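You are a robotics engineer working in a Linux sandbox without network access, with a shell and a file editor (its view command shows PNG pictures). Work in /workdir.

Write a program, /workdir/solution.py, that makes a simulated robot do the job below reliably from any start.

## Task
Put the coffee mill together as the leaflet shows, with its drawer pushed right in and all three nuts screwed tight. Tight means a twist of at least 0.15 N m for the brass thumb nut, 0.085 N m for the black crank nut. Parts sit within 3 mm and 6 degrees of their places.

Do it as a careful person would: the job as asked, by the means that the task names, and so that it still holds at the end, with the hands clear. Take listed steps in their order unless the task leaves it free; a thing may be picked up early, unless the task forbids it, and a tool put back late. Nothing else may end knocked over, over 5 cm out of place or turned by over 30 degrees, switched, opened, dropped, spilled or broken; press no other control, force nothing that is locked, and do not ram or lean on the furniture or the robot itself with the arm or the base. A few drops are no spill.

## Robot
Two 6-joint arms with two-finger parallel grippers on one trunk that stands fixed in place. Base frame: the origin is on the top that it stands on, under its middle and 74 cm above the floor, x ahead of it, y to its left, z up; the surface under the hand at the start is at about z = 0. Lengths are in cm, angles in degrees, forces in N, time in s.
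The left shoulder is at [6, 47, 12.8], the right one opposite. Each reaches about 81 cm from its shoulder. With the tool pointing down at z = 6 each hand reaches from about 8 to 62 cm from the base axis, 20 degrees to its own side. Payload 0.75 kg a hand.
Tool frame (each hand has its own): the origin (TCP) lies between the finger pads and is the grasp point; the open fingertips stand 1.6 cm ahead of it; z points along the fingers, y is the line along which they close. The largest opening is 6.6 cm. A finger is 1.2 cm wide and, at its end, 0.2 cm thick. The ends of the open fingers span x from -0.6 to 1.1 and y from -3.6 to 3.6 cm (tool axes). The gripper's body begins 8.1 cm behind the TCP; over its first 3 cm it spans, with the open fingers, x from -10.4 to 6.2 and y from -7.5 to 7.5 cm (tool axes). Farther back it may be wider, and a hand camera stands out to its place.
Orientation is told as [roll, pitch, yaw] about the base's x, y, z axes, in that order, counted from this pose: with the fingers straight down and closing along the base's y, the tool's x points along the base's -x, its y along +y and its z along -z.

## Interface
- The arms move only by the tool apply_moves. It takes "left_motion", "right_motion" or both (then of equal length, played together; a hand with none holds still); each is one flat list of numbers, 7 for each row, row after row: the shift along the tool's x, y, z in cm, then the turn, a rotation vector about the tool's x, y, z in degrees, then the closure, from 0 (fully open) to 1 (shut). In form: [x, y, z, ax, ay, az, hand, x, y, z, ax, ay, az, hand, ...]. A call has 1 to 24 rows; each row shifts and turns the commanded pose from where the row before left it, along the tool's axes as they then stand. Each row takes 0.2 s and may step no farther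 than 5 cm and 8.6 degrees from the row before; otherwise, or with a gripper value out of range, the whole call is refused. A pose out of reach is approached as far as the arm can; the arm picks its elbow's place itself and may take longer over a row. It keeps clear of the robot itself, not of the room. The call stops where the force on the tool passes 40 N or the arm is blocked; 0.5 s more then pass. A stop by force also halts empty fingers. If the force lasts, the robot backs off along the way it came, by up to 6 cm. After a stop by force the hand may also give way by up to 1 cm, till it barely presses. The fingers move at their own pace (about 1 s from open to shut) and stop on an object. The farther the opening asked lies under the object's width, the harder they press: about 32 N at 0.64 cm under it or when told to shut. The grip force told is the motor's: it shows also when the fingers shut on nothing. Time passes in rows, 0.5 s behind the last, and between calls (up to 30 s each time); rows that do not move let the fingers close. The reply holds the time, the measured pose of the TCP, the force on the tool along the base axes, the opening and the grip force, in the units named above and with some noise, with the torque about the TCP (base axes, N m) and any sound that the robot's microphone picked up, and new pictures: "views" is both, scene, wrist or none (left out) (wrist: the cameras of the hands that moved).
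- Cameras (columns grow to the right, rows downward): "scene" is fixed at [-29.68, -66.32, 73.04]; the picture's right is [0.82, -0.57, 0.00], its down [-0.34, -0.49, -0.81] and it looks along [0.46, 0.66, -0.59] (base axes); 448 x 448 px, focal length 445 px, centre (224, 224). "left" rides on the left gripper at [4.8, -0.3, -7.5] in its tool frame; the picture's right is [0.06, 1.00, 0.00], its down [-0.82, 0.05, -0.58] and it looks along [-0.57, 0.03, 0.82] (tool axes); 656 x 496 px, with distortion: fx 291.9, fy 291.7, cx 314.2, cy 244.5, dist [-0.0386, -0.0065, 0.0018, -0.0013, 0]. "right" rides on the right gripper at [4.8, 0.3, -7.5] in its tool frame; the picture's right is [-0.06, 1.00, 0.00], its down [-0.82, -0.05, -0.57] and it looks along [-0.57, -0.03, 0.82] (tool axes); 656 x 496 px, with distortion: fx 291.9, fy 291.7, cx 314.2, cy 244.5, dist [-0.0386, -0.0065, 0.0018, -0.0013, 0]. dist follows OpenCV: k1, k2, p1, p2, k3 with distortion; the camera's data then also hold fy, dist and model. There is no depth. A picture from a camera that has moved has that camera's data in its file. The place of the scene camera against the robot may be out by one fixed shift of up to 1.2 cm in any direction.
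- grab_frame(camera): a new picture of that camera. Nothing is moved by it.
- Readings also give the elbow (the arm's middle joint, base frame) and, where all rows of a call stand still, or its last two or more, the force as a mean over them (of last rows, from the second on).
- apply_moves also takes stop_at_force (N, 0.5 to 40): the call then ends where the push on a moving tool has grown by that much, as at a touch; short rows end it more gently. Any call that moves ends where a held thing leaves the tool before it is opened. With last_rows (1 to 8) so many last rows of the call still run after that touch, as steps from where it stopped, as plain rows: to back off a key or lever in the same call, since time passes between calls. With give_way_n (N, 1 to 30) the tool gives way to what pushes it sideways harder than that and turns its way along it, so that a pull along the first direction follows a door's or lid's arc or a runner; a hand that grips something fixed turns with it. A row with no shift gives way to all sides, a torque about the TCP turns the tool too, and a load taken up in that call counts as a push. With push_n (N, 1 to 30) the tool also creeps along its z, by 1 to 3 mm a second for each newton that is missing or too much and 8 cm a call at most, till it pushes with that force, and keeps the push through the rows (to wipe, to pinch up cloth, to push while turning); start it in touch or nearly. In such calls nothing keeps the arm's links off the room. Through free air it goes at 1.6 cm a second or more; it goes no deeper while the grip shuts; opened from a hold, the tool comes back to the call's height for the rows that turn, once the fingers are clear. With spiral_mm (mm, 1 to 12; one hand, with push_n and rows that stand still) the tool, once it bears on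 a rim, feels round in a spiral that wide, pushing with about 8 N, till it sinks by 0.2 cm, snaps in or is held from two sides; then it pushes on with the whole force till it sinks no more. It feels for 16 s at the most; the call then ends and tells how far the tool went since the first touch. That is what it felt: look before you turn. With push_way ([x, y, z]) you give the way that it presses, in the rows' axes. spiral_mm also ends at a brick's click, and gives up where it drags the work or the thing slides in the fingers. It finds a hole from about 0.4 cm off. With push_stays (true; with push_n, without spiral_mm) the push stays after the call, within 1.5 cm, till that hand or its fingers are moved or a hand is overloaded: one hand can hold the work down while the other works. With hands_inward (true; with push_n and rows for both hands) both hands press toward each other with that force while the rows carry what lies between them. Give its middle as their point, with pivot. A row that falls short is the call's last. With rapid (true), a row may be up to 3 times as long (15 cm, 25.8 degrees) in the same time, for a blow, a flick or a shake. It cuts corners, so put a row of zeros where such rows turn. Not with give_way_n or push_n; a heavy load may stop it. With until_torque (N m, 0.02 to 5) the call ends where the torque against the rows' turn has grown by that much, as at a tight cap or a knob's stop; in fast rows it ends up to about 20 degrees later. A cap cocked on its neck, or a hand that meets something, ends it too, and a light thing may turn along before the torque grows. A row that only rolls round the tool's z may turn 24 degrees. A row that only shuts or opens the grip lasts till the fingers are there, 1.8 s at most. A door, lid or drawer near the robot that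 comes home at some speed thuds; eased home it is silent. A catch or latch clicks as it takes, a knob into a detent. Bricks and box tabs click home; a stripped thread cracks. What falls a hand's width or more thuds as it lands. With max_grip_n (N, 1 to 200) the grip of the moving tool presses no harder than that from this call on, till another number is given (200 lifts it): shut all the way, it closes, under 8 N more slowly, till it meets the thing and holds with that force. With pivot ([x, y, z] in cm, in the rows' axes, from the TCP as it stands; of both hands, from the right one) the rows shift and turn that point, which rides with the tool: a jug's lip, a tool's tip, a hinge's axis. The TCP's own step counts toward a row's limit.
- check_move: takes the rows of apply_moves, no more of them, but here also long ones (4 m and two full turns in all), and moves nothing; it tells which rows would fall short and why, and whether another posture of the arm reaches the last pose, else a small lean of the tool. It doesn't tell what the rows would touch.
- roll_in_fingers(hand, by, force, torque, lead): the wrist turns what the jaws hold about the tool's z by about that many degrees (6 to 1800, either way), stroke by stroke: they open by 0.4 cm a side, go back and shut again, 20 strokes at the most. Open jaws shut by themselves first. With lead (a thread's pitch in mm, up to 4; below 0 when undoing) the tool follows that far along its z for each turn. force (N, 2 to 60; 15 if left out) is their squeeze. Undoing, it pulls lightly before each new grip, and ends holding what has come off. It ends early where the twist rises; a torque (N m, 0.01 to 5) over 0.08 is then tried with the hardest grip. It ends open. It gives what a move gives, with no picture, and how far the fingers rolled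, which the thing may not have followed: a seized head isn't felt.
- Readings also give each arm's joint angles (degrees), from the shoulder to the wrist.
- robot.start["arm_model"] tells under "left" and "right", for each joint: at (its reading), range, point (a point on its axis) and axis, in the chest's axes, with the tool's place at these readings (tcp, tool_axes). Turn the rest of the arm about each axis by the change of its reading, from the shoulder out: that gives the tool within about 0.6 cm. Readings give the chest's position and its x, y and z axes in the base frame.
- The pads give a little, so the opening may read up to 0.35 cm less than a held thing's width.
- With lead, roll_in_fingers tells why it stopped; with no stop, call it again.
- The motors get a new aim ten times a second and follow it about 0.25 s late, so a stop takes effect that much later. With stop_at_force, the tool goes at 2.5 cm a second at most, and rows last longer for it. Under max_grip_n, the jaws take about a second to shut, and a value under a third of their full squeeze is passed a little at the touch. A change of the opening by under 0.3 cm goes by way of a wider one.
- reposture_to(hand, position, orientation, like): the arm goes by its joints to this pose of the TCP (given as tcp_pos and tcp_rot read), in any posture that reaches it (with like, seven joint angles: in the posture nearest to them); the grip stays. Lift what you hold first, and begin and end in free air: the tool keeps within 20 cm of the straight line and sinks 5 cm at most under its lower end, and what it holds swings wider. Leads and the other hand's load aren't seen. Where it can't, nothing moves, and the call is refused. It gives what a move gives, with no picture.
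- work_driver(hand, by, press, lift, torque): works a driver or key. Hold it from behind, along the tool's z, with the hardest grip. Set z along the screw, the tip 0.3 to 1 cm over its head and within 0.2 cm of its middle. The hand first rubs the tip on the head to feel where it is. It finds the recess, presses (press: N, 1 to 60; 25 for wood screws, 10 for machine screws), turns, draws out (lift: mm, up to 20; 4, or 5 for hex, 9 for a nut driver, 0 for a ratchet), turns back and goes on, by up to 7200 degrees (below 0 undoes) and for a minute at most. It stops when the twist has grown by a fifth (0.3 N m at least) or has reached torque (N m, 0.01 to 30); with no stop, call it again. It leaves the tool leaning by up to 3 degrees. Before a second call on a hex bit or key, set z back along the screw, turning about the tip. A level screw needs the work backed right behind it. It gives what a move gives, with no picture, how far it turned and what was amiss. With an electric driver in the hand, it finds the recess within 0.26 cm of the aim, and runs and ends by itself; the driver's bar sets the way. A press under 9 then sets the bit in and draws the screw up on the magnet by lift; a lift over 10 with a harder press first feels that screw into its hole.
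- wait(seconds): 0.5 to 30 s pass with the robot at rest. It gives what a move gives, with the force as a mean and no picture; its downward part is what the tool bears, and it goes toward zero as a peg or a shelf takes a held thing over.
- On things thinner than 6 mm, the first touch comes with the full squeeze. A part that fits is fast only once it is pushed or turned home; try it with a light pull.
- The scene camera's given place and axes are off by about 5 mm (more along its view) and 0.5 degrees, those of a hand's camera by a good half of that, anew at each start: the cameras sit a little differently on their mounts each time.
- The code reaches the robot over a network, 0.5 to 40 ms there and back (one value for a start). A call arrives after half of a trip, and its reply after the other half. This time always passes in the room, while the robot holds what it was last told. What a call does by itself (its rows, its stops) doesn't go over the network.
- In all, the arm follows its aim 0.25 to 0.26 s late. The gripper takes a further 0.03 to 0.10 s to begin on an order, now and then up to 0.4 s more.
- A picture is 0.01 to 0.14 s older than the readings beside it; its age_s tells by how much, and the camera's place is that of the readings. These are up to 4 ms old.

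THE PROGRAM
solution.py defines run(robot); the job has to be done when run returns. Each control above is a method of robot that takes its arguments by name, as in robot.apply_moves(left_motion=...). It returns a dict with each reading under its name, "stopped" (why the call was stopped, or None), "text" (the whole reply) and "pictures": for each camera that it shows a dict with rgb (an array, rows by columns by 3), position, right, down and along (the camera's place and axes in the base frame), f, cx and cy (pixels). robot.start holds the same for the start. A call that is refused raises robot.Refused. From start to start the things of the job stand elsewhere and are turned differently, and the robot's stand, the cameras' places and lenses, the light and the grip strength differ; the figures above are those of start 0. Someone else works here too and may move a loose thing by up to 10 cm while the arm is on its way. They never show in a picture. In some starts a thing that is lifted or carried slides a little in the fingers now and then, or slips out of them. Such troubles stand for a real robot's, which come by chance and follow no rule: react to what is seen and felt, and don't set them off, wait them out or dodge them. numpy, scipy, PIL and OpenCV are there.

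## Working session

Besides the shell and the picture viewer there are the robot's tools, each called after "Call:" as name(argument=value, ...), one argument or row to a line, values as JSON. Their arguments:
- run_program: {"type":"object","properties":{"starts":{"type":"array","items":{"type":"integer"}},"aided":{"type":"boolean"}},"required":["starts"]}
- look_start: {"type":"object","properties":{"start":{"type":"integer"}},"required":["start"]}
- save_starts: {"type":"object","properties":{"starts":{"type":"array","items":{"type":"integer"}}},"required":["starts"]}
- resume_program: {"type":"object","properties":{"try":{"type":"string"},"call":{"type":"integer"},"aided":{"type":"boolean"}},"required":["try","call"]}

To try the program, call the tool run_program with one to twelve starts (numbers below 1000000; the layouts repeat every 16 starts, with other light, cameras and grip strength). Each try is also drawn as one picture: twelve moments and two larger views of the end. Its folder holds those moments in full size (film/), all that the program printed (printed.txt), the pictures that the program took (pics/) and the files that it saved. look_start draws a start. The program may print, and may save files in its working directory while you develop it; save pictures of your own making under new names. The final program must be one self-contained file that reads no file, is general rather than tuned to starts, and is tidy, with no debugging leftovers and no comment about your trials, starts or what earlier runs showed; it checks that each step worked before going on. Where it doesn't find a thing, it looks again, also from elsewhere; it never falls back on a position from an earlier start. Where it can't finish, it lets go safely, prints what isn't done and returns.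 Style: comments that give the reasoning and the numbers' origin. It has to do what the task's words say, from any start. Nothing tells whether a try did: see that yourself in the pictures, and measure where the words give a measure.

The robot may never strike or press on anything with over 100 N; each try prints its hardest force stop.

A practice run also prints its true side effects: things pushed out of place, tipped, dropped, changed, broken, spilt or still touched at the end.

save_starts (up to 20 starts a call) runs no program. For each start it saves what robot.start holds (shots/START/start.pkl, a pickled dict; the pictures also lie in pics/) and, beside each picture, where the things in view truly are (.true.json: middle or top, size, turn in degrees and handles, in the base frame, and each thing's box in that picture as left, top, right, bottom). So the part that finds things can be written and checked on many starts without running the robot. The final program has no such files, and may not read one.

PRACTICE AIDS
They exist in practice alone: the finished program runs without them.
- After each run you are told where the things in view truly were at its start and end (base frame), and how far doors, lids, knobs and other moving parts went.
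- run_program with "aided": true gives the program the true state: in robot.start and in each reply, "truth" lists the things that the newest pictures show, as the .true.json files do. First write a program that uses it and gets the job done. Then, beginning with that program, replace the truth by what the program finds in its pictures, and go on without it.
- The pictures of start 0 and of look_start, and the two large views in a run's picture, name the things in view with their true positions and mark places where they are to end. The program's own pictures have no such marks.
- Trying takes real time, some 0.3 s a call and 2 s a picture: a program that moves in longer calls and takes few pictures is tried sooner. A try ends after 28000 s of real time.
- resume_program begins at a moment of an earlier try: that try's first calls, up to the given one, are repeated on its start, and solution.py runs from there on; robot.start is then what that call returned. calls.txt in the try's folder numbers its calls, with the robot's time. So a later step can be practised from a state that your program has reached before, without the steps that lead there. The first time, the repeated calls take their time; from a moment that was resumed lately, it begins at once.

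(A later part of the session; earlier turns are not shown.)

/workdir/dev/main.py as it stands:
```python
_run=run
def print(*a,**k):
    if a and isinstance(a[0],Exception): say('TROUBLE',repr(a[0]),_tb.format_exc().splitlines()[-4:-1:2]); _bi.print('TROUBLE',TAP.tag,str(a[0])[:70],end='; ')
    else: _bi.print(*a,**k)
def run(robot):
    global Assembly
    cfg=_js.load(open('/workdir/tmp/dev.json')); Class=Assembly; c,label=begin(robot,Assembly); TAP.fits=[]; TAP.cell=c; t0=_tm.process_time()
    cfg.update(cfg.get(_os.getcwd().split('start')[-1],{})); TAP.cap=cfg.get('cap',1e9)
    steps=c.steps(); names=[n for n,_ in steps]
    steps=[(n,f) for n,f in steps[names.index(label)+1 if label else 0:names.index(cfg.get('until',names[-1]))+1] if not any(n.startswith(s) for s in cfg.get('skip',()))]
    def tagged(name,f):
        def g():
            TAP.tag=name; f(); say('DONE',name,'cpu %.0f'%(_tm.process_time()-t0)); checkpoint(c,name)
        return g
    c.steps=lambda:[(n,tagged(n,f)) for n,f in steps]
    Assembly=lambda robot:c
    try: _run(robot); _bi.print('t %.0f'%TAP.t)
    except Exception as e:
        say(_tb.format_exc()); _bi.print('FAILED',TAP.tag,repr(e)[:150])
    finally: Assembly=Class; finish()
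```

Call:
run_program(
  starts=[34,43,45,48,49,50,51,52,53,54,55,56],
  aided=true,
)

```text
start 34: the program ran to its end; ended at 58 s after 61 calls; force stops 0; side effects: none; picture: runs/031_start34/film.png
truly, at the start (base frame, cm): small grounds drawer middle [12.5, 11.9, 2.4], turned -85.0 degrees; steel burr spindle middle [4.1, 23.8, 6.6], turned -113.0 degrees; grey ring burr middle [25.4, 14.4, 1.1], turned -57.0 degrees; green iron hopper middle [38.1, 8.9, 2.0], turned -70.0 degrees; brass hopper cover middle [23.8, -19.0, 0.6], turned -105.0 degrees; black notched collar middle [23.4, -31.6, 0.5], turned -65.0 degrees; balanced steel crank middle [9.7, -19.9, 1.6], turned -76.0 degrees; brass thumb nut middle [6.6, -5.8, 1.3], turned -68.0 degrees; brass thumb nut middle [-2.9, -23.2, 1.3], turned -85.0 degrees; black crank nut middle [4.9, -29.9, 1.0], turned -62.0 degrees; leaflet middle [41.1, -27.5, 13.3], turned -91.0 degrees; cherry mill case middle [18.5, -3.0, 5.9], turned -90.0 degrees
truly, at the end (base frame, cm): small grounds drawer middle [12.5, 11.9, 2.4], turned -85.0 degrees; steel burr spindle middle [4.1, 23.8, 6.6], turned -113.0 degrees; grey ring burr middle [25.4, 14.4, 1.1], turned -57.0 degrees; green iron hopper middle [38.1, 8.9, 2.0], turned -70.0 degrees; brass hopper cover middle [23.8, -19.0, 0.6], turned -105.0 degrees; black notched collar middle [23.4, -31.6, 0.5], turned -65.0 degrees; balanced steel crank middle [9.7, -19.9, 1.6], turned -76.0 degrees; brass thumb nut middle [6.6, -5.8, 1.3], turned -68.0 degrees; brass thumb nut middle [-2.9, -23.2, 1.3], turned -85.0 degrees; black crank nut middle [4.9, -29.9, 1.0], turned -62.0 degrees; leaflet middle [41.1, -27.5, 13.3], turned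 -91.0 degrees; cherry mill case middle [18.5, -3.0, 5.9], turned -90.0 degrees; beech spindle block middle [4.1, 23.8, 0.9], turned -113.0 degrees
The mill is put together.
t 58

start 43: the program ran to its end; ended at 58 s after 62 calls; force stops 0; side effects: none; picture: runs/031_start43/film.png
truly, at the start (base frame, cm): small grounds drawer middle [13.0, 17.1, 2.4], turned -65.0 degrees; steel burr spindle middle [5.0, 30.6, 6.6], turned -95.0 degrees; grey ring burr middle [24.6, 31.8, 1.1], turned -61.0 degrees; green iron hopper middle [34.5, 16.1, 2.0], turned -87.0 degrees; white bearing bush middle [3.1, -26.4, 1.0], turned -53.0 degrees; brass hopper cover middle [21.6, -16.6, 0.6], turned -114.0 degrees; black notched collar middle [23.3, -28.1, 0.5], turned -75.0 degrees; balanced steel crank middle [10.0, -15.1, 1.6], turned -100.0 degrees; brass thumb nut middle [7.9, -5.3, 1.3], turned -96.0 degrees; brass thumb nut middle [-2.9, -17.2, 1.3], turned -65.0 degrees; black crank nut middle [7.8, -29.9, 1.0], turned -64.0 degrees; leaflet middle [40.0, -24.1, 13.3], turned -89.0 degrees
truly, at the end (base frame, cm): small grounds drawer middle [13.0, 17.1, 2.4], turned -65.0 degrees; steel burr spindle middle [5.0, 30.6, 6.6], turned -95.0 degrees; grey ring burr middle [24.6, 31.8, 1.1], turned -61.0 degrees; green iron hopper middle [34.5, 16.1, 2.0], turned -87.0 degrees; white bearing bush middle [3.1, -26.4, 1.0], turned -53.0 degrees; brass hopper cover middle [21.6, -16.6, 0.6], turned -114.0 degrees; black notched collar middle [23.3, -28.1, 0.5], turned -75.0 degrees; balanced steel crank middle [10.0, -15.1, 1.6], turned -100.0 degrees; brass thumb nut middle [7.9, -5.3, 1.3], turned -96.0 degrees; brass thumb nut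 middle [-2.9, -17.2, 1.3], turned -65.0 degrees; black crank nut middle [7.8, -29.9, 1.0], turned -64.0 degrees; leaflet middle [40.0, -24.1, 13.3], turned -89.0 degrees; cherry mill case middle [18.5, 2.0, 5.9], turned -90.0 degrees; beech spindle block middle [5.0, 30.6, 0.9], turned -95.0 degrees
The mill is put together.
t 58

start 45: the program ran to its end; ended at 59 s after 63 calls; force stops 0; side effects: none; picture: runs/031_start45/film.png
truly, at the start (base frame, cm): small grounds drawer middle [10.3, 17.7, 2.4], turned -86.0 degrees; steel burr spindle middle [5.6, 29.0, 6.6], turned -73.0 degrees; grey ring burr middle [16.4, 30.1, 1.1], turned -88.0 degrees; green iron hopper middle [25.7, 21.5, 2.0], turned -90.0 degrees; white bearing bush middle [13.1, -29.0, 1.0], turned -63.0 degrees; brass hopper cover middle [20.6, -12.6, 0.6], turned -78.0 degrees; black notched collar middle [20.5, -24.7, 0.5], turned -89.0 degrees; balanced steel crank middle [10.5, -14.3, 1.6], turned -83.0 degrees; brass thumb nut middle [8.1, 2.5, 1.3], turned -94.0 degrees; brass thumb nut middle [-0.4, -10.0, 1.3], turned -121.0 degrees; black crank nut middle [3.5, -27.8, 1.0], turned -62.0 degrees; leaflet middle [40.6, -24.2, 13.3], turned -94.0 degrees; cherry mill case middle [18.5, 2.0, 5.9], turned -90.0 degrees
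truly, at the end (base frame, cm): small grounds drawer middle [10.3, 17.7, 2.4], turned -86.0 degrees; steel burr spindle middle [5.6, 29.0, 6.6], turned -73.0 degrees; grey ring burr middle [16.4, 30.1, 1.1], turned -88.0 degrees; green iron hopper middle [25.7, 21.5, 2.0], turned -90.0 degrees; white bearing bush middle [13.1, -29.0, 1.0], turned -63.0 degrees; brass hopper cover middle [20.6, -12.6, 0.6], turned -78.0 degrees; black notched collar middle [20.5, -24.7, 0.5], turned -89.0 degrees; balanced steel crank middle [10.5, -14.3, 1.6], turned -83.0 degrees; brass thumb nut middle [8.1, 2.5, 1.3], turned -94.0 degrees; brass thumb nut middle [-0.4, -10.0, 1.3], turned -121.0 degrees; black crank nut middle [3.5, -27.8, 1.0], turned -62.0 degrees; leaflet middle [40.6, -24.2, 13.3], turned -94.0 degrees; cherry mill case middle [18.5, 2.0, 5.9], turned -90.0 degrees; beech spindle block middle [5.6, 29.0, 0.9], turned -73.0 degrees
The mill is put together.
t 59

start 48: the program ran to its end; ended at 61 s after 63 calls; force stops 0; side effects: none; picture: runs/031_start48/film.png
truly, at the start (base frame, cm): small grounds drawer middle [9.1, 15.6, 2.4], turned -88.0 degrees; steel burr spindle middle [1.5, 29.5, 6.6], turned -79.0 degrees; grey ring burr middle [12.3, 27.6, 1.1], turned -86.0 degrees; green iron hopper middle [27.8, 21.8, 2.0], turned -92.0 degrees; white bearing bush middle [14.3, -25.2, 1.0], turned -126.0 degrees; brass hopper cover middle [23.4, -15.8, 0.6], turned -102.0 degrees; black notched collar middle [18.8, -30.9, 0.5], turned -74.0 degrees; balanced steel crank middle [13.9, -15.5, 1.6], turned -98.0 degrees; brass thumb nut middle [8.4, -8.2, 1.3], turned -90.0 degrees; brass thumb nut middle [-2.2, -17.1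, 1.3], turned -64.0 degrees; black crank nut middle [2.6, -12.1, 1.0], turned -107.0 degrees; leaflet middle [41.2, -26.6, 13.3], turned -93.0 degrees; cherry mill case middle [18.5, 2.0, 5.9], turned -90.0 degrees
truly, at the end (base frame, cm): small grounds drawer middle [9.1, 15.6, 2.4], turned -88.0 degrees; steel burr spindle middle [1.5, 29.5, 6.6], turned -79.0 degrees; grey ring burr middle [12.3, 27.6, 1.1], turned -86.0 degrees; green iron hopper middle [27.8, 21.8, 2.0], turned -92.0 degrees; white bearing bush middle [14.3, -25.2, 1.0], turned -126.0 degrees; brass hopper cover middle [23.4, -15.8, 0.6], turned -102.0 degrees; black notched collar middle [18.8, -30.9, 0.5], turned -74.0 degrees; balanced steel crank middle [13.9, -15.5, 1.6], turned -98.0 degrees; brass thumb nut middle [8.4, -8.2, 1.3], turned -90.0 degrees; brass thumb nut middle [-2.2, -17.1, 1.3], turned -64.0 degrees; black crank nut middle [2.6, -12.1, 1.0], turned -107.0 degrees; leaflet middle [41.2, -26.6, 13.3], turned -93.0 degrees; cherry mill case middle [18.5, 2.0, 5.9], turned -90.0 degrees; beech spindle block middle [1.5, 29.5, 0.9], turned -79.0 degrees
The mill is put together.
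t 61

start 49: the program ran to its end; ended at 69 s after 70 calls; force stops 0; side effects: none; picture: runs/031_start49/film.png
truly, at the start (base frame, cm): small grounds drawer middle [10.5, 16.7, 2.4], turned -90.0 degrees; steel burr spindle middle [1.1, 28.6, 6.6], turned -66.0 degrees; grey ring burr middle [11.0, 34.2, 1.1], turned -94.0 degrees; green iron hopper middle [23.8, 22.7, 2.0], turned -95.0 degrees; white bearing bush middle [20.2, -20.6, 1.0], turned -92.0 degrees; brass hopper cover middle [23.8, -13.1, 0.6], turned -86.0 degrees; black notched collar middle [20.5, -26.7, 0.5], turned -92.0 degrees; balanced steel crank middle [15.8, -16.8, 1.6], turned -87.0 degrees; brass thumb nut middle [9.2, -11.1, 1.3], turned -103.0 degrees; black crank nut middle [2.5, -28.1, 1.0], turned -71.0 degrees; cherry mill case middle [18.5, 2.0, 5.9], turned -90.0 degrees; leaflet middle [41.1, -31.1, 13.3], turned -88.0 degrees; beech spindle block middle [1.1, 28.6, 0.9], turned -66.0 degrees
truly, at the end (base frame, cm): small grounds drawer middle [10.5, 16.7, 2.4], turned -90.0 degrees; steel burr spindle middle [1.1, 28.6, 6.6], turned -66.0 degrees; grey ring burr middle [11.0, 34.2, 1.1], turned -94.0 degrees; green iron hopper middle [23.8, 22.7, 2.0], turned -95.0 degrees; white bearing bush middle [20.2, -20.6, 1.0], turned -92.0 degrees; brass hopper cover middle [23.8, -13.1, 0.6], turned -86.0 degrees; black notched collar middle [20.5, -26.7, 0.5], turned -92.0 degrees; balanced steel crank middle [15.8, -16.8, 1.6], turned -87.0 degrees; brass thumb nut middle [9.2, -11.1, 1.3], turned -103.0 degrees; black crank nut middle [2.5, -28.1, 1.0], turned -71.0 degrees; leaflet middle [41.1, -31.1, 13.3], turned -88.0 degrees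; cherry mill case middle [18.5, 2.0, 5.9], turned -90.0 degrees; beech spindle block middle [1.1, 28.6, 0.9], turned -66.0 degrees
The mill is put together.
t 69

start 50: the program ran to its end; ended at 61 s after 63 calls; force stops 0; side effects: none; picture: runs/031_start50/film.png
truly, at the start (base frame, cm): small grounds drawer middle [12.5, 11.9, 2.4], turned -85.0 degrees; steel burr spindle middle [4.1, 23.8, 6.6], turned -113.0 degrees; grey ring burr middle [25.4, 14.4, 1.1], turned -57.0 degrees; green iron hopper middle [38.1, 8.9, 2.0], turned -70.0 degrees; brass hopper cover middle [23.8, -19.0, 0.6], turned -105.0 degrees; black notched collar middle [23.4, -31.6, 0.5], turned -65.0 degrees; balanced steel crank middle [9.7, -19.9, 1.6], turned -76.0 degrees; brass thumb nut middle [6.6, -5.8, 1.3], turned -68.0 degrees; brass thumb nut middle [-2.9, -23.2, 1.3], turned -85.0 degrees; black crank nut middle [4.9, -29.9, 1.0], turned -62.0 degrees; leaflet middle [41.1, -27.5, 13.3], turned -91.0 degrees
truly, at the end (base frame, cm): small grounds drawer middle [12.5, 11.9, 2.4], turned -85.0 degrees; steel burr spindle middle [4.1, 23.8, 6.6], turned -113.0 degrees; grey ring burr middle [25.4, 14.4, 1.1], turned -57.0 degrees; green iron hopper middle [38.1, 8.9, 2.0], turned -70.0 degrees; brass hopper cover middle [23.8, -19.0, 0.6], turned -105.0 degrees; black notched collar middle [23.4, -31.6, 0.5], turned -65.0 degrees; balanced steel crank middle [9.7, -19.9, 1.6], turned -76.0 degrees; brass thumb nut middle [6.6, -5.8, 1.3], turned -68.0 degrees; brass thumb nut middle [-2.9, -23.2, 1.3], turned -85.0 degrees; black crank nut middle [4.9, -29.9, 1.0], turned -62.0 degrees; leaflet middle [41.1, -27.5, 13.3], turned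 -91.0 degrees; cherry mill case middle [18.5, -3.0, 5.9], turned -90.0 degrees; beech spindle block middle [4.1, 23.8, 0.9], turned -113.0 degrees
The mill is put together.
t 61

start 51: the program ran to its end; ended at 59 s after 63 calls; force stops 0; side effects: none; picture: runs/031_start51/film.png
truly, at the start (base frame, cm): small grounds drawer middle [2.5, 19.9, 2.4], turned -91.0 degrees; steel burr spindle middle [3.5, 32.4, 6.6], turned -118.0 degrees; grey ring burr middle [13.7, 27.5, 1.1], turned -81.0 degrees; green iron hopper middle [27.1, 21.5, 2.0], turned -69.0 degrees; brass hopper cover middle [20.3, -15.2, 0.6], turned -97.0 degrees; black notched collar middle [20.4, -27.1, 0.5], turned -70.0 degrees; balanced steel crank middle [8.2, -14.9, 1.6], turned -86.0 degrees; brass thumb nut middle [0.3, -16.4, 1.3], turned -70.0 degrees; leaflet middle [40.4, -25.0, 13.3], turned -87.0 degrees
truly, at the end (base frame, cm): small grounds drawer middle [2.5, 19.9, 2.4], turned -91.0 degrees; steel burr spindle middle [3.5, 32.4, 6.6], turned -118.0 degrees; grey ring burr middle [13.7, 27.5, 1.1], turned -81.0 degrees; green iron hopper middle [27.1, 21.5, 2.0], turned -69.0 degrees; white bearing bush middle [14.3, -26.9, 1.0], turned -66.0 degrees; brass hopper cover middle [20.3, -15.2, 0.6], turned -97.0 degrees; black notched collar middle [20.4, -27.1, 0.5], turned -70.0 degrees; balanced steel crank middle [8.2, -14.9, 1.6], turned -86.0 degrees; brass thumb nut middle [0.3, -16.4, 1.3], turned -70.0 degrees; black crank nut middle [14.5, -31.7, 1.0], turned -100.0 degrees; leaflet middle [40.4, -25.0, 13.3], turned -87.0 degrees; cherry mill case middle [18.5, 2.0, 5.9], turned -90.0 degrees; beech spindle block middle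 [3.5, 32.4, 0.9], turned -118.0 degrees
The mill is put together.
t 59

start 52: the program ran to its end; ended at 57 s after 61 calls; force stops 0; side effects: none; picture: runs/031_start52/film.png
truly, at the start (base frame, cm): small grounds drawer middle [6.3, 16.7, 2.4], turned -83.0 degrees; steel burr spindle middle [4.7, 27.3, 6.6], turned -115.0 degrees; grey ring burr middle [14.2, 27.4, 1.1], turned -72.0 degrees; green iron hopper middle [32.3, 24.0, 2.0], turned -91.0 degrees; white bearing bush middle [11.7, -28.3, 1.0], turned -101.0 degrees; brass hopper cover middle [23.2, -17.0, 0.6], turned -92.0 degrees; black notched collar middle [20.3, -29.6, 0.5], turned -109.0 degrees; balanced steel crank middle [12.1, -15.1, 1.6], turned -123.0 degrees; brass thumb nut middle [-1.1, -18.9, 1.3], turned -72.0 degrees; black crank nut middle [1.1, -25.0, 1.0], turned -54.0 degrees; leaflet middle [41.3, -30.7, 13.3], turned -91.0 degrees
truly, at the end (base frame, cm): small grounds drawer middle [6.3, 16.7, 2.4], turned -83.0 degrees; steel burr spindle middle [4.7, 27.3, 6.6], turned -115.0 degrees; grey ring burr middle [14.2, 27.4, 1.1], turned -72.0 degrees; green iron hopper middle [32.3, 24.0, 2.0], turned -91.0 degrees; white bearing bush middle [11.7, -28.3, 1.0], turned -101.0 degrees; brass hopper cover middle [23.2, -17.0, 0.6], turned -92.0 degrees; black notched collar middle [20.3, -29.6, 0.5], turned -109.0 degrees; balanced steel crank middle [12.1, -15.1, 1.6], turned -123.0 degrees; brass thumb nut middle [-1.1, -18.9, 1.3], turned -72.0 degrees; black crank nut middle [1.1, -25.0, 1.0], turned -54.0 degrees; leaflet middle [41.3, -30.7, 13.3], turned -91.0 degrees; cherry mill case middle [18.5, 2.0, 5.9], turned -90.0 degrees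; beech spindle block middle [4.7, 27.3, 0.9], turned -115.0 degrees
The mill is put together.
t 57

start 53: the program ran to its end; ended at 60 s after 60 calls; force stops 0; side effects: none; picture: runs/031_start53/film.png
truly, at the start (base frame, cm): small grounds drawer middle [13.4, 17.6, 2.4], turned -92.0 degrees; steel burr spindle middle [6.0, 34.6, 6.6], turned -58.0 degrees; grey ring burr middle [20.0, 29.2, 1.1], turned -60.0 degrees; green iron hopper middle [37.1, 13.5, 2.0], turned -57.0 degrees; white bearing bush middle [5.2, -25.1, 1.0], turned -109.0 degrees; brass hopper cover middle [19.8, -15.0, 0.6], turned -101.0 degrees; black notched collar middle [21.4, -30.6, 0.5], turned -115.0 degrees; balanced steel crank middle [9.2, -15.8, 1.6], turned -111.0 degrees; brass thumb nut middle [1.1, -8.9, 1.3], turned -82.0 degrees; brass thumb nut middle [-3.6, -15.8, 1.3], turned -87.0 degrees; black crank nut middle [9.2, -31.5, 1.0], turned -80.0 degrees; leaflet middle [41.3, -21.9, 13.3], turned -87.0 degrees; beech spindle block middle [6.0, 34.6, 0.9], turned -58.0 degrees
truly, at the end (base frame, cm): small grounds drawer middle [13.4, 17.6, 2.4], turned -92.0 degrees; steel burr spindle middle [6.0, 34.6, 6.6], turned -58.0 degrees; grey ring burr middle [20.0, 29.2, 1.1], turned -60.0 degrees; green iron hopper middle [37.1, 13.5, 2.0], turned -57.0 degrees; white bearing bush middle [5.2, -25.1, 1.0], turned -109.0 degrees; brass hopper cover middle [19.8, -15.0, 0.6], turned -101.0 degrees; black notched collar middle [21.4, -30.6, 0.5], turned -115.0 degrees; balanced steel crank middle [9.2, -15.8, 1.6], turned -111.0 degrees; brass thumb nut middle [1.1, -8.9, 1.3], turned -82.0 degrees; brass thumb nut middle [-3.6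, -15.8, 1.3], turned -87.0 degrees; black crank nut middle [9.2, -31.5, 1.0], turned -80.0 degrees; leaflet middle [41.3, -21.9, 13.3], turned -87.0 degrees; cherry mill case middle [18.5, 2.0, 5.9], turned -90.0 degrees; beech spindle block middle [6.0, 34.6, 0.9], turned -58.0 degrees
The mill is put together.
t 60

start 54: the program ran to its end; ended at 58 s after 61 calls; force stops 0; side effects: none; picture: runs/031_start54/film.png
truly, at the start (base frame, cm): small grounds drawer middle [9.3, 17.4, 2.4], turned -118.0 degrees; steel burr spindle middle [-1.0, 29.6, 6.6], turned -105.0 degrees; grey ring burr middle [14.5, 28.9, 1.1], turned -112.0 degrees; green iron hopper middle [37.7, 9.8, 2.0], turned -101.0 degrees; white bearing bush middle [7.1, -23.3, 1.0], turned -108.0 degrees; brass hopper cover middle [24.0, -16.7, 0.6], turned -96.0 degrees; black notched collar middle [23.8, -29.6, 0.5], turned -99.0 degrees; balanced steel crank middle [15.7, -17.8, 1.6], turned -93.0 degrees; brass thumb nut middle [9.0, -14.0, 1.3], turned -74.0 degrees; brass thumb nut middle [1.5, -20.2, 1.3], turned -117.0 degrees; black crank nut middle [0.1, -26.7, 1.0], turned -56.0 degrees; leaflet middle [40.7, -31.7, 13.3], turned -92.0 degrees
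truly, at the end (base frame, cm): small grounds drawer middle [9.3, 17.4, 2.4], turned -118.0 degrees; steel burr spindle middle [-1.0, 29.6, 6.6], turned -105.0 degrees; grey ring burr middle [14.5, 28.9, 1.1], turned -112.0 degrees; green iron hopper middle [37.7, 9.8, 2.0], turned -101.0 degrees; white bearing bush middle [7.1, -23.3, 1.0], turned -108.0 degrees; brass hopper cover middle [24.0, -16.7, 0.6], turned -96.0 degrees; black notched collar middle [23.8, -29.6, 0.5], turned -99.0 degrees; balanced steel crank middle [15.7, -17.8, 1.6], turned -93.0 degrees; brass thumb nut middle [9.0, -14.0, 1.3], turned -74.0 degrees; brass thumb nut middle [1.5, -20.2, 1.3], turned -117.0 degrees; black crank nut middle [0.1, -26.7, 1.0], turned -56.0 degrees; leaflet middle [40.7, -31.7, 13.3], turned -92.0 degrees; cherry mill case middle [18.5, 2.0, 5.9], turned -90.0 degrees; beech spindle block middle [-1.0, 29.6, 0.9], turned -105.0 degrees
The mill is put together.
t 58

start 55: the program ran to its end; ended at 57 s after 61 calls; force stops 0; side effects: none; picture: runs/031_start55/film.png
truly, at the start (base frame, cm): small grounds drawer middle [8.5, 13.4, 2.4], turned -105.0 degrees; steel burr spindle middle [-1.2, 24.5, 6.6], turned -82.0 degrees; grey ring burr middle [23.1, 17.6, 1.1], turned -91.0 degrees; green iron hopper middle [34.9, 6.2, 2.0], turned -84.0 degrees; white bearing bush middle [-0.2, -26.0, 1.0], turned -73.0 degrees; brass hopper cover middle [23.6, -18.7, 0.6], turned -89.0 degrees; black notched collar middle [19.5, -30.8, 0.5], turned -76.0 degrees; balanced steel crank middle [15.1, -20.3, 1.6], turned -100.0 degrees; brass thumb nut middle [6.5, -5.8, 1.3], turned -89.0 degrees; brass thumb nut middle [7.1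, -27.2, 1.3], turned -122.0 degrees; black crank nut middle [4.6, -19.3, 1.0], turned -69.0 degrees; leaflet middle [42.1, -33.1, 13.3], turned -88.0 degrees
truly, at the end (base frame, cm): small grounds drawer middle [8.5, 13.4, 2.4], turned -105.0 degrees; steel burr spindle middle [-1.2, 24.5, 6.6], turned -82.0 degrees; grey ring burr middle [23.1, 17.6, 1.1], turned -91.0 degrees; green iron hopper middle [34.9, 6.2, 2.0], turned -84.0 degrees; white bearing bush middle [-0.2, -26.0, 1.0], turned -73.0 degrees; brass hopper cover middle [23.6, -18.7, 0.6], turned -89.0 degrees; black notched collar middle [19.5, -30.8, 0.5], turned -76.0 degrees; balanced steel crank middle [15.1, -20.3, 1.6], turned -100.0 degrees; brass thumb nut middle [6.5, -5.8, 1.3], turned -89.0 degrees; brass thumb nut middle [7.1, -27.2, 1.3], turned -122.0 degrees; black crank nut middle [4.6, -19.3, 1.0], turned -69.0 degrees; leaflet middle [42.1, -33.1, 13.3], turned -88.0 degrees; cherry mill case middle [18.5, -3.0, 5.9], turned -90.0 degrees; beech spindle block middle [-1.2, 24.5, 0.9], turned -82.0 degrees
The mill is put together.
t 57

start 56: the program ran to its end; ended at 58 s after 61 calls; force stops 0; side effects: none; picture: runs/031_start56/film.png
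truly, at the start (base frame, cm): small grounds drawer middle [16.1, 16.0, 2.4], turned -90.0 degrees; steel burr spindle middle [0.8, 21.7, 6.6], turned -63.0 degrees; grey ring burr middle [17.8, 24.5, 1.1], turned -104.0 degrees; green iron hopper middle [37.3, 10.6, 2.0], turned -91.0 degrees; white bearing bush middle [17.7, -37.2, 1.0], turned -106.0 degrees; brass hopper cover middle [24.6, -18.0, 0.6], turned -98.0 degrees; black notched collar middle [23.7, -33.0, 0.5], turned -58.0 degrees; balanced steel crank middle [13.2, -23.8, 1.6], turned -117.0 degrees; brass thumb nut middle [12.2, -13.4, 1.3], turned -71.0 degrees; brass thumb nut middle [3.1, -10.9, 1.3], turned -117.0 degrees; black crank nut middle [1.3, -31.0, 1.0], turned -59.0 degrees; leaflet middle [41.9, -26.6, 13.3], turned -90.0 degrees; cherry mill case middle [18.5, -3.0, 5.9], turned -90.0 degrees
truly, at the end (base frame, cm): small grounds drawer middle [16.1, 16.0, 2.4], turned -90.0 degrees; steel burr spindle middle [0.8, 21.7, 6.6], turned -63.0 degrees; grey ring burr middle [17.8, 24.5, 1.1], turned -104.0 degrees; green iron hopper middle [37.3, 10.6, 2.0], turned -91.0 degrees; white bearing bush middle [17.7, -37.2, 1.0], turned -106.0 degrees; brass hopper cover middle [24.6, -18.0, 0.6], turned -98.0 degrees; black notched collar middle [23.7, -33.0, 0.5], turned -58.0 degrees; balanced steel crank middle [13.2, -23.8, 1.6], turned -117.0 degrees; brass thumb nut middle [12.2, -13.4, 1.3], turned -71.0 degrees; brass thumb nut middle [3.1, -10.9, 1.3], turned -117.0 degrees; black crank nut middle [1.3, -31.0, 1.0], turned -59.0 degrees; leaflet middle [41.9, -26.6, 13.3], turned -90.0 degrees; cherry mill case middle [18.5, -3.0, 5.9], turned -90.0 degrees; beech spindle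 block middle [0.8, 21.7, 0.9], turned -63.0 degrees
The mill is put together.
t 58
```

```bash
cd /workdir; ls; ls dev; wc -l src/*.py; cat dev/mk.sh dev/final.sh
```

```text
__pycache__
dev
pics
runs
shots
solution.py
src
start0
tmp
calls.py
chk.py
ck.py
dbg.py
dims.py
e1.py
e2.py
e3.py
e4.py
e5.py
e6.py
e7.py
e8.py
e9.py
e_probe.py
e_probe2.py
ed.py
fake.py
final.sh
geo.py
hand.py
harness.py
ins.py
kin.py
lg.py
lib0.py
main.py
mc.py
mk.sh
mont.py
pp.py
prof.py
sheet.py
show.py
slips.py
smoke.py
t1.py
t10.py
t11.py
t12.py
t13.py
t14.py
t15.py
t16.py
t17.py
t18.py
t19.py
t2.py
t20.py
t21.py
t22.py
t23.py
t24.py
t25.py
t26.py
t27.py
t28.py
t29.py
t3.py
t30.py
t31.py
t32.py
t33.py
t34.py
t35.py
t36.py
t37.py
t38.py
t39.py
t4.py
t40.py
t41.py
t42.py
t43.py
t44.py
t45.py
t5.py
t6.py
t7.py
t8.py
t9.py
tr.sh
tw.py
txt.py
x1.py
   217 src/a_geo.py
   155 src/b_vis.py
   387 src/c_arm.py
   100 src/d_parts.py
   223 src/e_find.py
   116 src/f_cell.py
   201 src/g_hand.py
   545 src/h_mill.py
  1944 total
#!/bin/sh
# usage: mk.sh 'json config' [checkpoint] [experiment file]
cd /workdir; cat src/[a-z]_*.py dev/harness.py dev/main.py $3 > solution.py; echo "$1" > tmp/dev.json; [ -n "$2" ] && echo /workdir/runs/$2 > tmp/resume.txt; python -c "import runpy; runpy.run_path(\"solution.py\")" && echo built
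#!/bin/sh
cd /workdir; cat src/[a-z]_*.py | grep -vE '^\s*say\(|self\._nut = ' > solution.py; echo >> solution.py
python - <<'P'
s=open('/workdir/solution.py').read().rstrip()+'\n'; open('/workdir/solution.py','w').write(s)
assert 'say(' not in s and '_true' not in s and '._nut' not in s
import runpy; runpy.run_path('/workdir/solution.py'); print('final built',s.count('\n'),'lines; longest',max(map(len,s.splitlines())))
P
```

```bash
cd /workdir; cat src/e_find.py src/f_cell.py
```

```text
# ------------------------------------------------------------------------------------ finding things

CELL = 0.25  # the maps of the table have this grid
MAP_X, MAP_Y = np.float32(np.meshgrid(np.arange(-10, 52, CELL), np.arange(-58, 48, CELL)))


def seen_on_map(view, images, level, hidden):
    """A picture's layers, laid on the map at a height; NaN where it does not show the place."""
    back = inv(view.pose).astype(np.float32)
    x, y, z = (MAP_X * row[0] + MAP_Y * row[1] + (level * row[2] + row[3]) for row in back[:3])
    ahead = x * x + y * y < 1.8 * z * np.abs(z)
    maps = np.full((len(images), *MAP_X.shape), np.nan, np.float32)
    if ahead.any():
        pixels = view.pixels(np.stack([x, y, z], -1))
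        shown = ahead & view.within(pixels) & (view.sample(pixels, hidden.astype(np.float32)) < 0.01)
        maps[:, shown] = [view.sample(pixels, image.astype(np.float32))[shown] for image in images]
    return maps


def footprint(shape, yaw):
    """The shape from above as a filter for maps: it weighs its own area against a rim of 0.75 cm."""
    corners = apply(flat(0, 0, yaw), shape.corners)[:, :2] / CELL
    half = int(np.abs(corners).max()) + 5
    area = np.zeros((2 * half + 1,) * 2, np.uint8)
    for triangle in np.round((corners + half)[shape.triangles] * 8).astype(np.int32):
        cv2.fillConvexPoly(area, triangle, 1, shift=3)
    rim = cv2.dilate(area, cv2.getStructuringElement(cv2.MORPH_ELLIPSE, (7, 7))) - area
    return (area / area.sum() - rim / rim.sum()).astype(np.float32)


def likely_places(evidence, shape, yaws, count):
    """The best (score, pose) matches of a shape's footprint with a map of values from 0 to 1."""
    evidence = np.nan_to_num(evidence, nan=0.35).astype(np.float32)
    scores = np.array([cv2.filter2D(evidence, -1, footprint(shape, yaw)) for yaw in yaws])
    best, places = scores.max(0), []
    for _ in range(count):
        at = np.unravel_index(best.argmax(), best.shape)
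        places.append((best[at], flat(MAP_X[at], MAP_Y[at], yaws[scores[:, at[0], at[1]].argmax()])))
        best[np.hypot(MAP_X - MAP_X[at], MAP_Y - MAP_Y[at]) < 1.8] = -1
    return places


def ramp(value, low, high):
    return np.clip((value - low) / (high - low), 0, 1)


def finger_mask(view):
    return cv2.dilate(view.cover(*view.fingers[0]), np.ones((5, 5), np.uint8))


def about_top(x):
    """A small move of the case, about the middle of its top."""
    return frame((0, 0, TOP)) @ twist(x) @ frame((0, 0, -TOP))


def sight_case(view, guess, sigma, blurs, others=(), starts=(np.zeros(6),)):
    """Fits the case in all six freedoms.  The fit's pose is where this picture's camera has it."""
    base = inv(view.pose) @ guess
    fit = best_fit(lambda: [Outline(view, CASE, lambda x: base @ about_top(x), others, wood_inside)],
                   starts, sigma, blurs, enough=0.85)
    fit.view, fit.seen, fit.pose = view, base @ about_top(fit.x), guess @ about_top(fit.x)
    return fit


def discover_case(view):
    """Finds the case, but for quarter turns, in a picture from above, by its red wood; None if it isn't there."""
    redness = ramp(np.log((view.smooth[..., 0] + 8) / (view.smooth[..., 1] + 8)), 0.1, 0.3)
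    top = Shape(box(-7.1, 7.1, -7.1, 7.1, 0, 1), pitch=9)
    places = likely_places(seen_on_map(view, [redness], TOP, finger_mask(view))[0], top, range(-45, 45, 5), 2)
    fit = max((sight_case(view, place, [1, 1, 1, 4, 4, 4], (10, 6, 4, 2, 1, 0.8)) for _, place in places),
              key=lambda fit: fit.score)
    return fit if fit.score > 0.6 and fit.count > 120 else None


def face_case(sightings):
    """Turns the sightings so that the studs stand where they show, with the front toward the robot."""
    def quarters(fit):
        first = 90 * np.round((yaw_of(sightings[0].pose) - yaw_of(fit.pose)) / 90)
        return [flat(0, 0, first + extra) for extra in (0, -90 * np.sign(yaw_of(sightings[0].pose)))]

    def stud_hits(fit, quarter):
        studs = Outline(fit.view, CASE, lambda x: fit.seen @ quarter, keep=lambda points: points[:, 2] > TOP + 0.1)
        studs.search(None, 3)
        return (studs.strengths * (np.abs(studs.offsets) < 1.2)).max(1).sum()

    choice = np.argmax(np.sum([[stud_hits(fit, quarter) for quarter in quarters(fit)] for fit in sightings], axis=0))
    return [sight_case(fit.view, fit.pose @ quarters(fit)[choice], [1, 1, 1, 4, 4, 4], (2, 1, 0.8)) for fit in sightings]


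def calibrate(sightings):
    """Sets the arms' errors so that all sightings agree on one case standing on the table; returns that.

    The wrist's readings are up to several degrees off, those of the big joints under one.
    """
    arms = list(dict.fromkeys(fit.view.arm for fit in sightings))
    sigma = np.r_[np.tile([1, 0.7, 0.7, 3, 3, 3, 0.1, 0.1, 0.15], len(arms)), 99, 99, 999]
    floor = np.diag(np.square([0.06, 0.06, 0.04, 0.15, 0.15, 0.15]))  # what joint offsets can't explain
    whiten = [np.linalg.cholesky(inv(fit.cov + floor)).T for fit in sightings]
    top = frame((0, 0, TOP))

    def misfit(x):
        rows = []
        for fit, weights in zip(sightings, whiten):
            arm = fit.view.arm
            seen = arm.tool_at(fit.view.joints, x[9 * arms.index(arm):][:9]) @ arm.mount @ fit.seen
            rows.append(weights @ gap(inv(flat(*x[-3:]) @ top) @ seen @ top, np.eye(4)))
        return np.r_[np.ravel(rows), x / sigma]

    first = sightings[0].pose
    x = np.r_[np.zeros(9 * len(arms)), first[:2, 3], yaw_of(first)]
    for _ in range(4):
        now = misfit(x)
        slopes = np.column_stack([(misfit(x + nudge) - now) / 1e-3 for nudge in 1e-3 * np.eye(len(x))])
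        x -= np.linalg.lstsq(slopes, now, rcond=None)[0]
    for k, arm in enumerate(arms):
        arm.errors = x[9 * k:9 * k + 9]
    return flat(*x[-3:]), np.sqrt(np.square(misfit(x)[:6 * len(sightings)]).reshape(-1, 6).mean(1))


def colour_maps(view, hidden):
    """How well each pixel suits each kind of thing, from 0 to 1, judged against the table's colour.

    The limits lie between what the table (shadows included) and the parts show in many lights.
    """
    logs = np.log(view.smooth + 8)
    layers = logs[..., 0] - logs[..., 1], logs[..., 2] - logs[..., 1], logs[..., 1]
    work = (MAP_X > -3) & (MAP_X < 30) & (np.abs(MAP_Y) < 36)
    on_table = seen_on_map(view, layers, 0, hidden)[:, work]
    on_table = on_table[:, ~np.isnan(on_table[0])]
    table = np.median(on_table, axis=1) if on_table.size else np.median(layers, axis=(1, 2))
    red, blue, light = (layer - usual for layer, usual in zip(layers, table))
    maps = {"any": np.maximum(ramp(np.hypot(red, blue), 0.06, 0.16), ramp(-light, 0.8, 1.2)),
            "green": ramp(-red, 0.08, 0.2),
            "brass": ramp(-blue, 0.15, 0.4),
            "beech": ramp(red, 0.08, 0.18) * ramp(-blue, -0.12, -0.02) * ramp(blue, -0.55, -0.4),
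            "black": ramp(-light, 0.25, 0.7) * ramp(blue, -0.08, 0.02) * ramp(red, -0.14, -0.06),
            "steel": ramp(blue, 0.04, 0.14),
            "white": ramp(blue, 0.04, 0.14) * ramp(light, -0.8, -0.3)}
    return {kind: image.astype(np.float16) for kind, image in maps.items()}


def in_camera(view, known):
    """(shape, pose) pairs in a camera's axes, less those that can't be in its picture."""
    placed = [(shape, inv(view.pose) @ pose) for shape, pose in known]
    return [(shape, pose) for shape, pose in placed if view.within(view.pixels(apply(pose, shape.cloud[::7]))).any()]


def locate(shape, guess, views, known, blurs=(8, 5, 3, 2, 1, 0.8), shake=0.15):
    """Fits a shape that rests on the table.  Each camera may be turned a little (shake, degrees)."""
    def placed(x):
        return frame(x[:3]) @ guess @ flat(0, 0, x[3])

    def outline(k, view):
        return Outline(view, shape, lambda x: frame(turn=(*x[4 + 2 * k:6 + 2 * k], 0)) @ inv(view.pose) @ placed(x),
                       in_camera(view, known))

    fit = Fit([outline(k, view) for k, view in enumerate(views)], np.zeros(4 + 2 * len(views)),
              [1, 1, 0.1, 10] + [shake] * 2 * len(views), blurs)
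    fit.pose = placed(fit.x)
    return fit


class Search:
    """Seeks things on the table in a set of pictures.  known: (shape, pose) of what is accounted for."""

    def __init__(self, views, known):
        self.views, self.known = views, []
        self.hidden = [finger_mask(view) for view in views]
        for shape, pose in known:
            self.account_for(shape, pose)
        self.colours = [colour_maps(view, hidden) for view, hidden in zip(views, self.hidden)]

    def account_for(self, shape, pose):
        self.known.append((shape, pose))
        for view, hidden in zip(self.views, self.hidden):
            hidden |= cv2.dilate(view.cover(shape, inv(view.pose) @ pose), np.ones((3, 3), np.uint8))

    def evidence(self, thing):
        """A place counts if no picture shows bare table there, and if it shows the right colour."""
        maps = np.ma.masked_invalid([seen_on_map(view, (colours["any"], colours[thing.colour]), thing.level, hidden)
                                     for view, colours, hidden in zip(self.views, self.colours, self.hidden)])
        return ((maps[:, 0].min(0) + maps[:, 1].mean(0)) / 2).filled(np.nan)

    def shown(self, shape, pose):
        """(view, share of the shape in sight, its colours) for the three pictures that show it best."""
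        found = []
        for view, colours, hidden in zip(self.views, self.colours, self.hidden):
            points = apply(inv(view.pose) @ pose, shape.cloud)
            pixels = view.pixels(points)
            column, row = np.round(pixels[view.within(pixels) & (points[:, 2] > 1)]).astype(int).T
            free = hidden[row, column] == 0
            share = free.sum() / len(points)
            if share > 0.4:
                found.append((share ** 2 / norm(points.mean(0)), view,
                              {kind: image[row[free], column[free]].mean(dtype=float) for kind, image in colours.items()}))
        return [entry[1:] for entry in sorted(found, key=lambda entry: -entry[0])[:3]]

    def judge(self, thing, guess):
        """Fits the thing near a guess.  The fit's worth, 0 to 1, joins its edges and its colour."""
        shown = self.shown(thing.shape, guess)
        if not shown:
            return None
        near = [(shape, pose) for shape, pose in self.known if norm((pose - guess)[:3, 3]) < 25]
        fit = locate(thing.shape, guess, [view for view, _ in shown], near, shake=0.3)
        colour = np.mean([colours[thing.colour] for _, colours in self.shown(thing.shape, fit.pose) or shown])
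        fit.worth = fit.score * np.sqrt(colour)
        return fit

    def find(self, thing):
        """The best fit at the likeliest places, or None."""
        yaws = np.arange(0, thing.period, 7.5) if thing.period else [0]
        ways = [np.eye(4)]
        if thing.period == 360:  # a footprint hardly tells one end from the other
            ways.append(flat(*thing.shape.bounds.sum(0)[:2], 180))
        best = None
        for match, place in likely_places(self.evidence(thing), thing.shape, yaws, 5):
            if match < 0.12 or (best and best.worth > 0.6):
                break
            fits = filter(None, [best] + [self.judge(thing, place @ way) for way in ways])
            best = max(fits, key=lambda fit: fit.worth, default=None)
        return best if best and best.worth > 0.4 and best.count > 40 else None


# ------------------------------------------------------------------------------- what stands where

class Cell:
    """The two arms and all that is known about the table."""

    def __init__(self, robot):
        self.robot = robot
        self.arms = self.left, self.right = Arm(robot, "left"), Arm(robot, "right")
        # The case is too wide for the hand, which pinches the wood between its bore and an edge of its top.
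        self.case = Thing("case", CASE, period=90, grip=Grip(4.65, (0, 4.8, TOP - 1), (0, 180)))
        self.leaflet = Thing("leaflet", LEAFLET, "any", 0.3)
        self.hopper = Thing("hopper", HOPPER, "green", 0.4, 180, Grip(2.6, (0, 0, 3), (90, -90, 75, 105, -75, -105)))
        self.drawer = Thing("drawer", DRAWER, "beech", 2, 360, Grip(5.6, (1.9, 0, 2.3), (0,), shifts=(0, 3, 5)))
        self.block = Thing("spindle block", BLOCK, "beech", 1.5, 90)
        self.spindle = Thing("spindle", SPINDLE, "steel", 1, 60, Grip(1.04, (0, 0, 5.9)))
        self.cover = Thing("cover", COVER, "brass", 0.2, 0, Grip(3.4, (0, 0, 0.5)))
        self.crank = Thing("crank", CRANK, "steel", 0.4, 360, Grip(2.2, (0, 0, 0.25), (0, 180, 15, -15, 165, -165), 0.15))
        self.burr = Thing("ring burr", BURR, "black", 2.1, 0, Grip(4.8, (0, 0, 1.1)))
        self.collar = Thing("collar", COLLAR, "black", 0.6, 60, Grip(3.7, (0, 0, 0.2), range(-165, 180, 30), 0.15))
        self.crank_nut = Thing("crank nut", CRANK_NUT, "black", 1, 0, Grip(2.24, (0, 0, 0.25), ahead=0.1))
        self.bush = Thing("bush", BUSH, "white", 1.7, 0, Grip(2.2, (0, 0, 1.05)))
        self.thumb_nuts = [Thing("thumb nut", THUMB_NUT, "brass", 2, 0, Grip(2.06, (0, 0, 1.1), ahead=0)) for _ in STUDS]
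        # Large things are sought first: their knobs and bosses could pass for the small ones.
        self.loose = [self.hopper, self.drawer, self.block, self.spindle, self.cover, self.crank, self.burr,
                      self.collar, self.crank_nut, self.bush, *self.thumb_nuts]
        self.mounted = {}  # part: its pose in the case's axes
        self.surveyed = False

    def on_case(self, case=None, but=()):
        case = self.case.pose if case is None else case
        return [(part.shape, case @ pose) for part, pose in self.mounted.items() if part not in but]

    def known(self, but=()):
        """(shape, pose) of everything whose place is known."""
        things = [thing for thing in (self.case, self.leaflet, *self.loose) if thing.pose is not None and thing not in but]
        return [(MAST, frame()), *((ARM_FOOT, flat(*arm.hinges[0, :2])) for arm in self.arms),
                *((thing.shape, thing.pose) for thing in things), *self.on_case(but=but)]

    def cloud(self, but=(), more=()):
        """Points on everything that a hand must keep clear of, and on more (shape, pose)."""
        points = [apply(pose, shape.cloud) for shape, pose in (*self.known(but), *more)] + [WALL.cloud]
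        points += [apply(flat(*arm.hinges[0, :2]), KEEP_OUT.cloud) for arm in self.arms]
        if not self.surveyed:  # parts are under 13 cm high, and the leaflet stands at the far side
            points += [Shape(box(-6, 45, -40, 40, 12, 13), box(38, 55, -55, 8, 0, 27), pitch=9).cloud]
        return cKDTree(np.concatenate(points), leafsize=32, balanced_tree=False)

    def rest(self, arm):
        if norm((arm.tool - arm.rest_pose())[:3, 3]) > 2:
            arm.travel(arm.rest_pose(), self.cloud())

    def other(self, arm):
        return self.right if arm is self.left else self.left

    def nearest_arm(self, pose):
        return min(self.arms, key=lambda arm: norm(arm.hinges[0] - pose[:3, 3]))

    def view_from(self, arm, target, distance, yaw, lean=0, above=22):
        """A picture of a target, from as near the wanted side as the arm can get; None if it can't."""
        cloud = self.cloud()
        for turn, more in itertools.product((0, 20, -20, 45, -45), (0, 7, -7, 15, -15)):
            pose = arm.viewpoint(target, distance, yaw + turn, lean + more, above)
            path = arm.clearance(pose, cloud) > 1.5 and arm.route(pose, cloud)
            if path:
                arm.travel(pose, cloud, path)
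                return arm.look()
        return None

    def tour(self, arm, stops, turn=0):
        """Pictures from a list of stops given for the left arm; the right arm's are their mirror image."""
        self.rest(self.other(arm))
        views = [self.view_from(arm, (x, y * arm.side, z), distance, (yaw + turn) * arm.side, lean, above)
                 for (x, y, z), distance, yaw, lean, above in stops]
        return [view for view in views if view]

    def survey(self):
        """Finds the case, learns the arms' errors from it, and finds the parts."""
        # target, distance, yaw, lean, degrees above the picture's middle
        middle = [((19, 0, TOP), 23, -70, 0, 12), ((19, 0, TOP), 20, -10, 0, 10), ((19, 0, TOP), 20, -135, 0, 8)]
        views, sightings = [], []
        for arm in self.arms:
            for turn in (0, 25, -25):
                new = self.tour(arm, middle, turn)
                views += new
                sightings += filter(None, map(discover_case, new))
                if sum(fit.view.arm is arm for fit in sightings) >= 3:
                    break
            else:
                raise Trouble(f"the {arm.name} hand's camera does not find the case")
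            views += self.tour(arm, self.SIDE_STOPS)
        sightings = face_case(sightings)
        self.case.pose, misfits = calibrate(sightings)
        while misfits.max() > 4 and len(sightings) > 4:  # one that disagrees is a wrong fit
            del sightings[misfits.argmax()]
            self.case.pose, misfits = calibrate(sightings)
        for view in views:
            view.pose = view.arm.tool_at(view.joints) @ view.arm.mount
        search = Search(views, self.known())
        self.leaflet.pose = likely_places(search.evidence(self.leaflet), LEAFLET, range(-20, 21, 4), 1)[0][1]
        search.account_for(LEAFLET, self.leaflet.pose)
        self.surveyed = True
        self.identify(search, [thing for thing in self.loose if thing is not self.spindle])

    SIDE_STOPS = [((6, 12, 0), 30, -100, 0, 22), ((7, 22, 0), 28, -170, 0, 22), ((20, 20, 0), 30, -170, 0, 24),
                  ((5, 30, 0), 28, -100, 14, 24), ((20, 30, 0), 29, -60, 10, 24), ((32, 16, 0), 31, -20, 0, 24)]

    def identify(self, search, things):
        for thing in things:
            fit = search.find(thing)
            thing.pose = fit.pose if fit else None
            if fit:
                search.account_for(thing.shape, thing.pose)
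            if fit and thing is self.block:
                self.spindle.pose = raised(thing.pose, 0.7)
                search.account_for(SPINDLE, self.spindle.pose)
```

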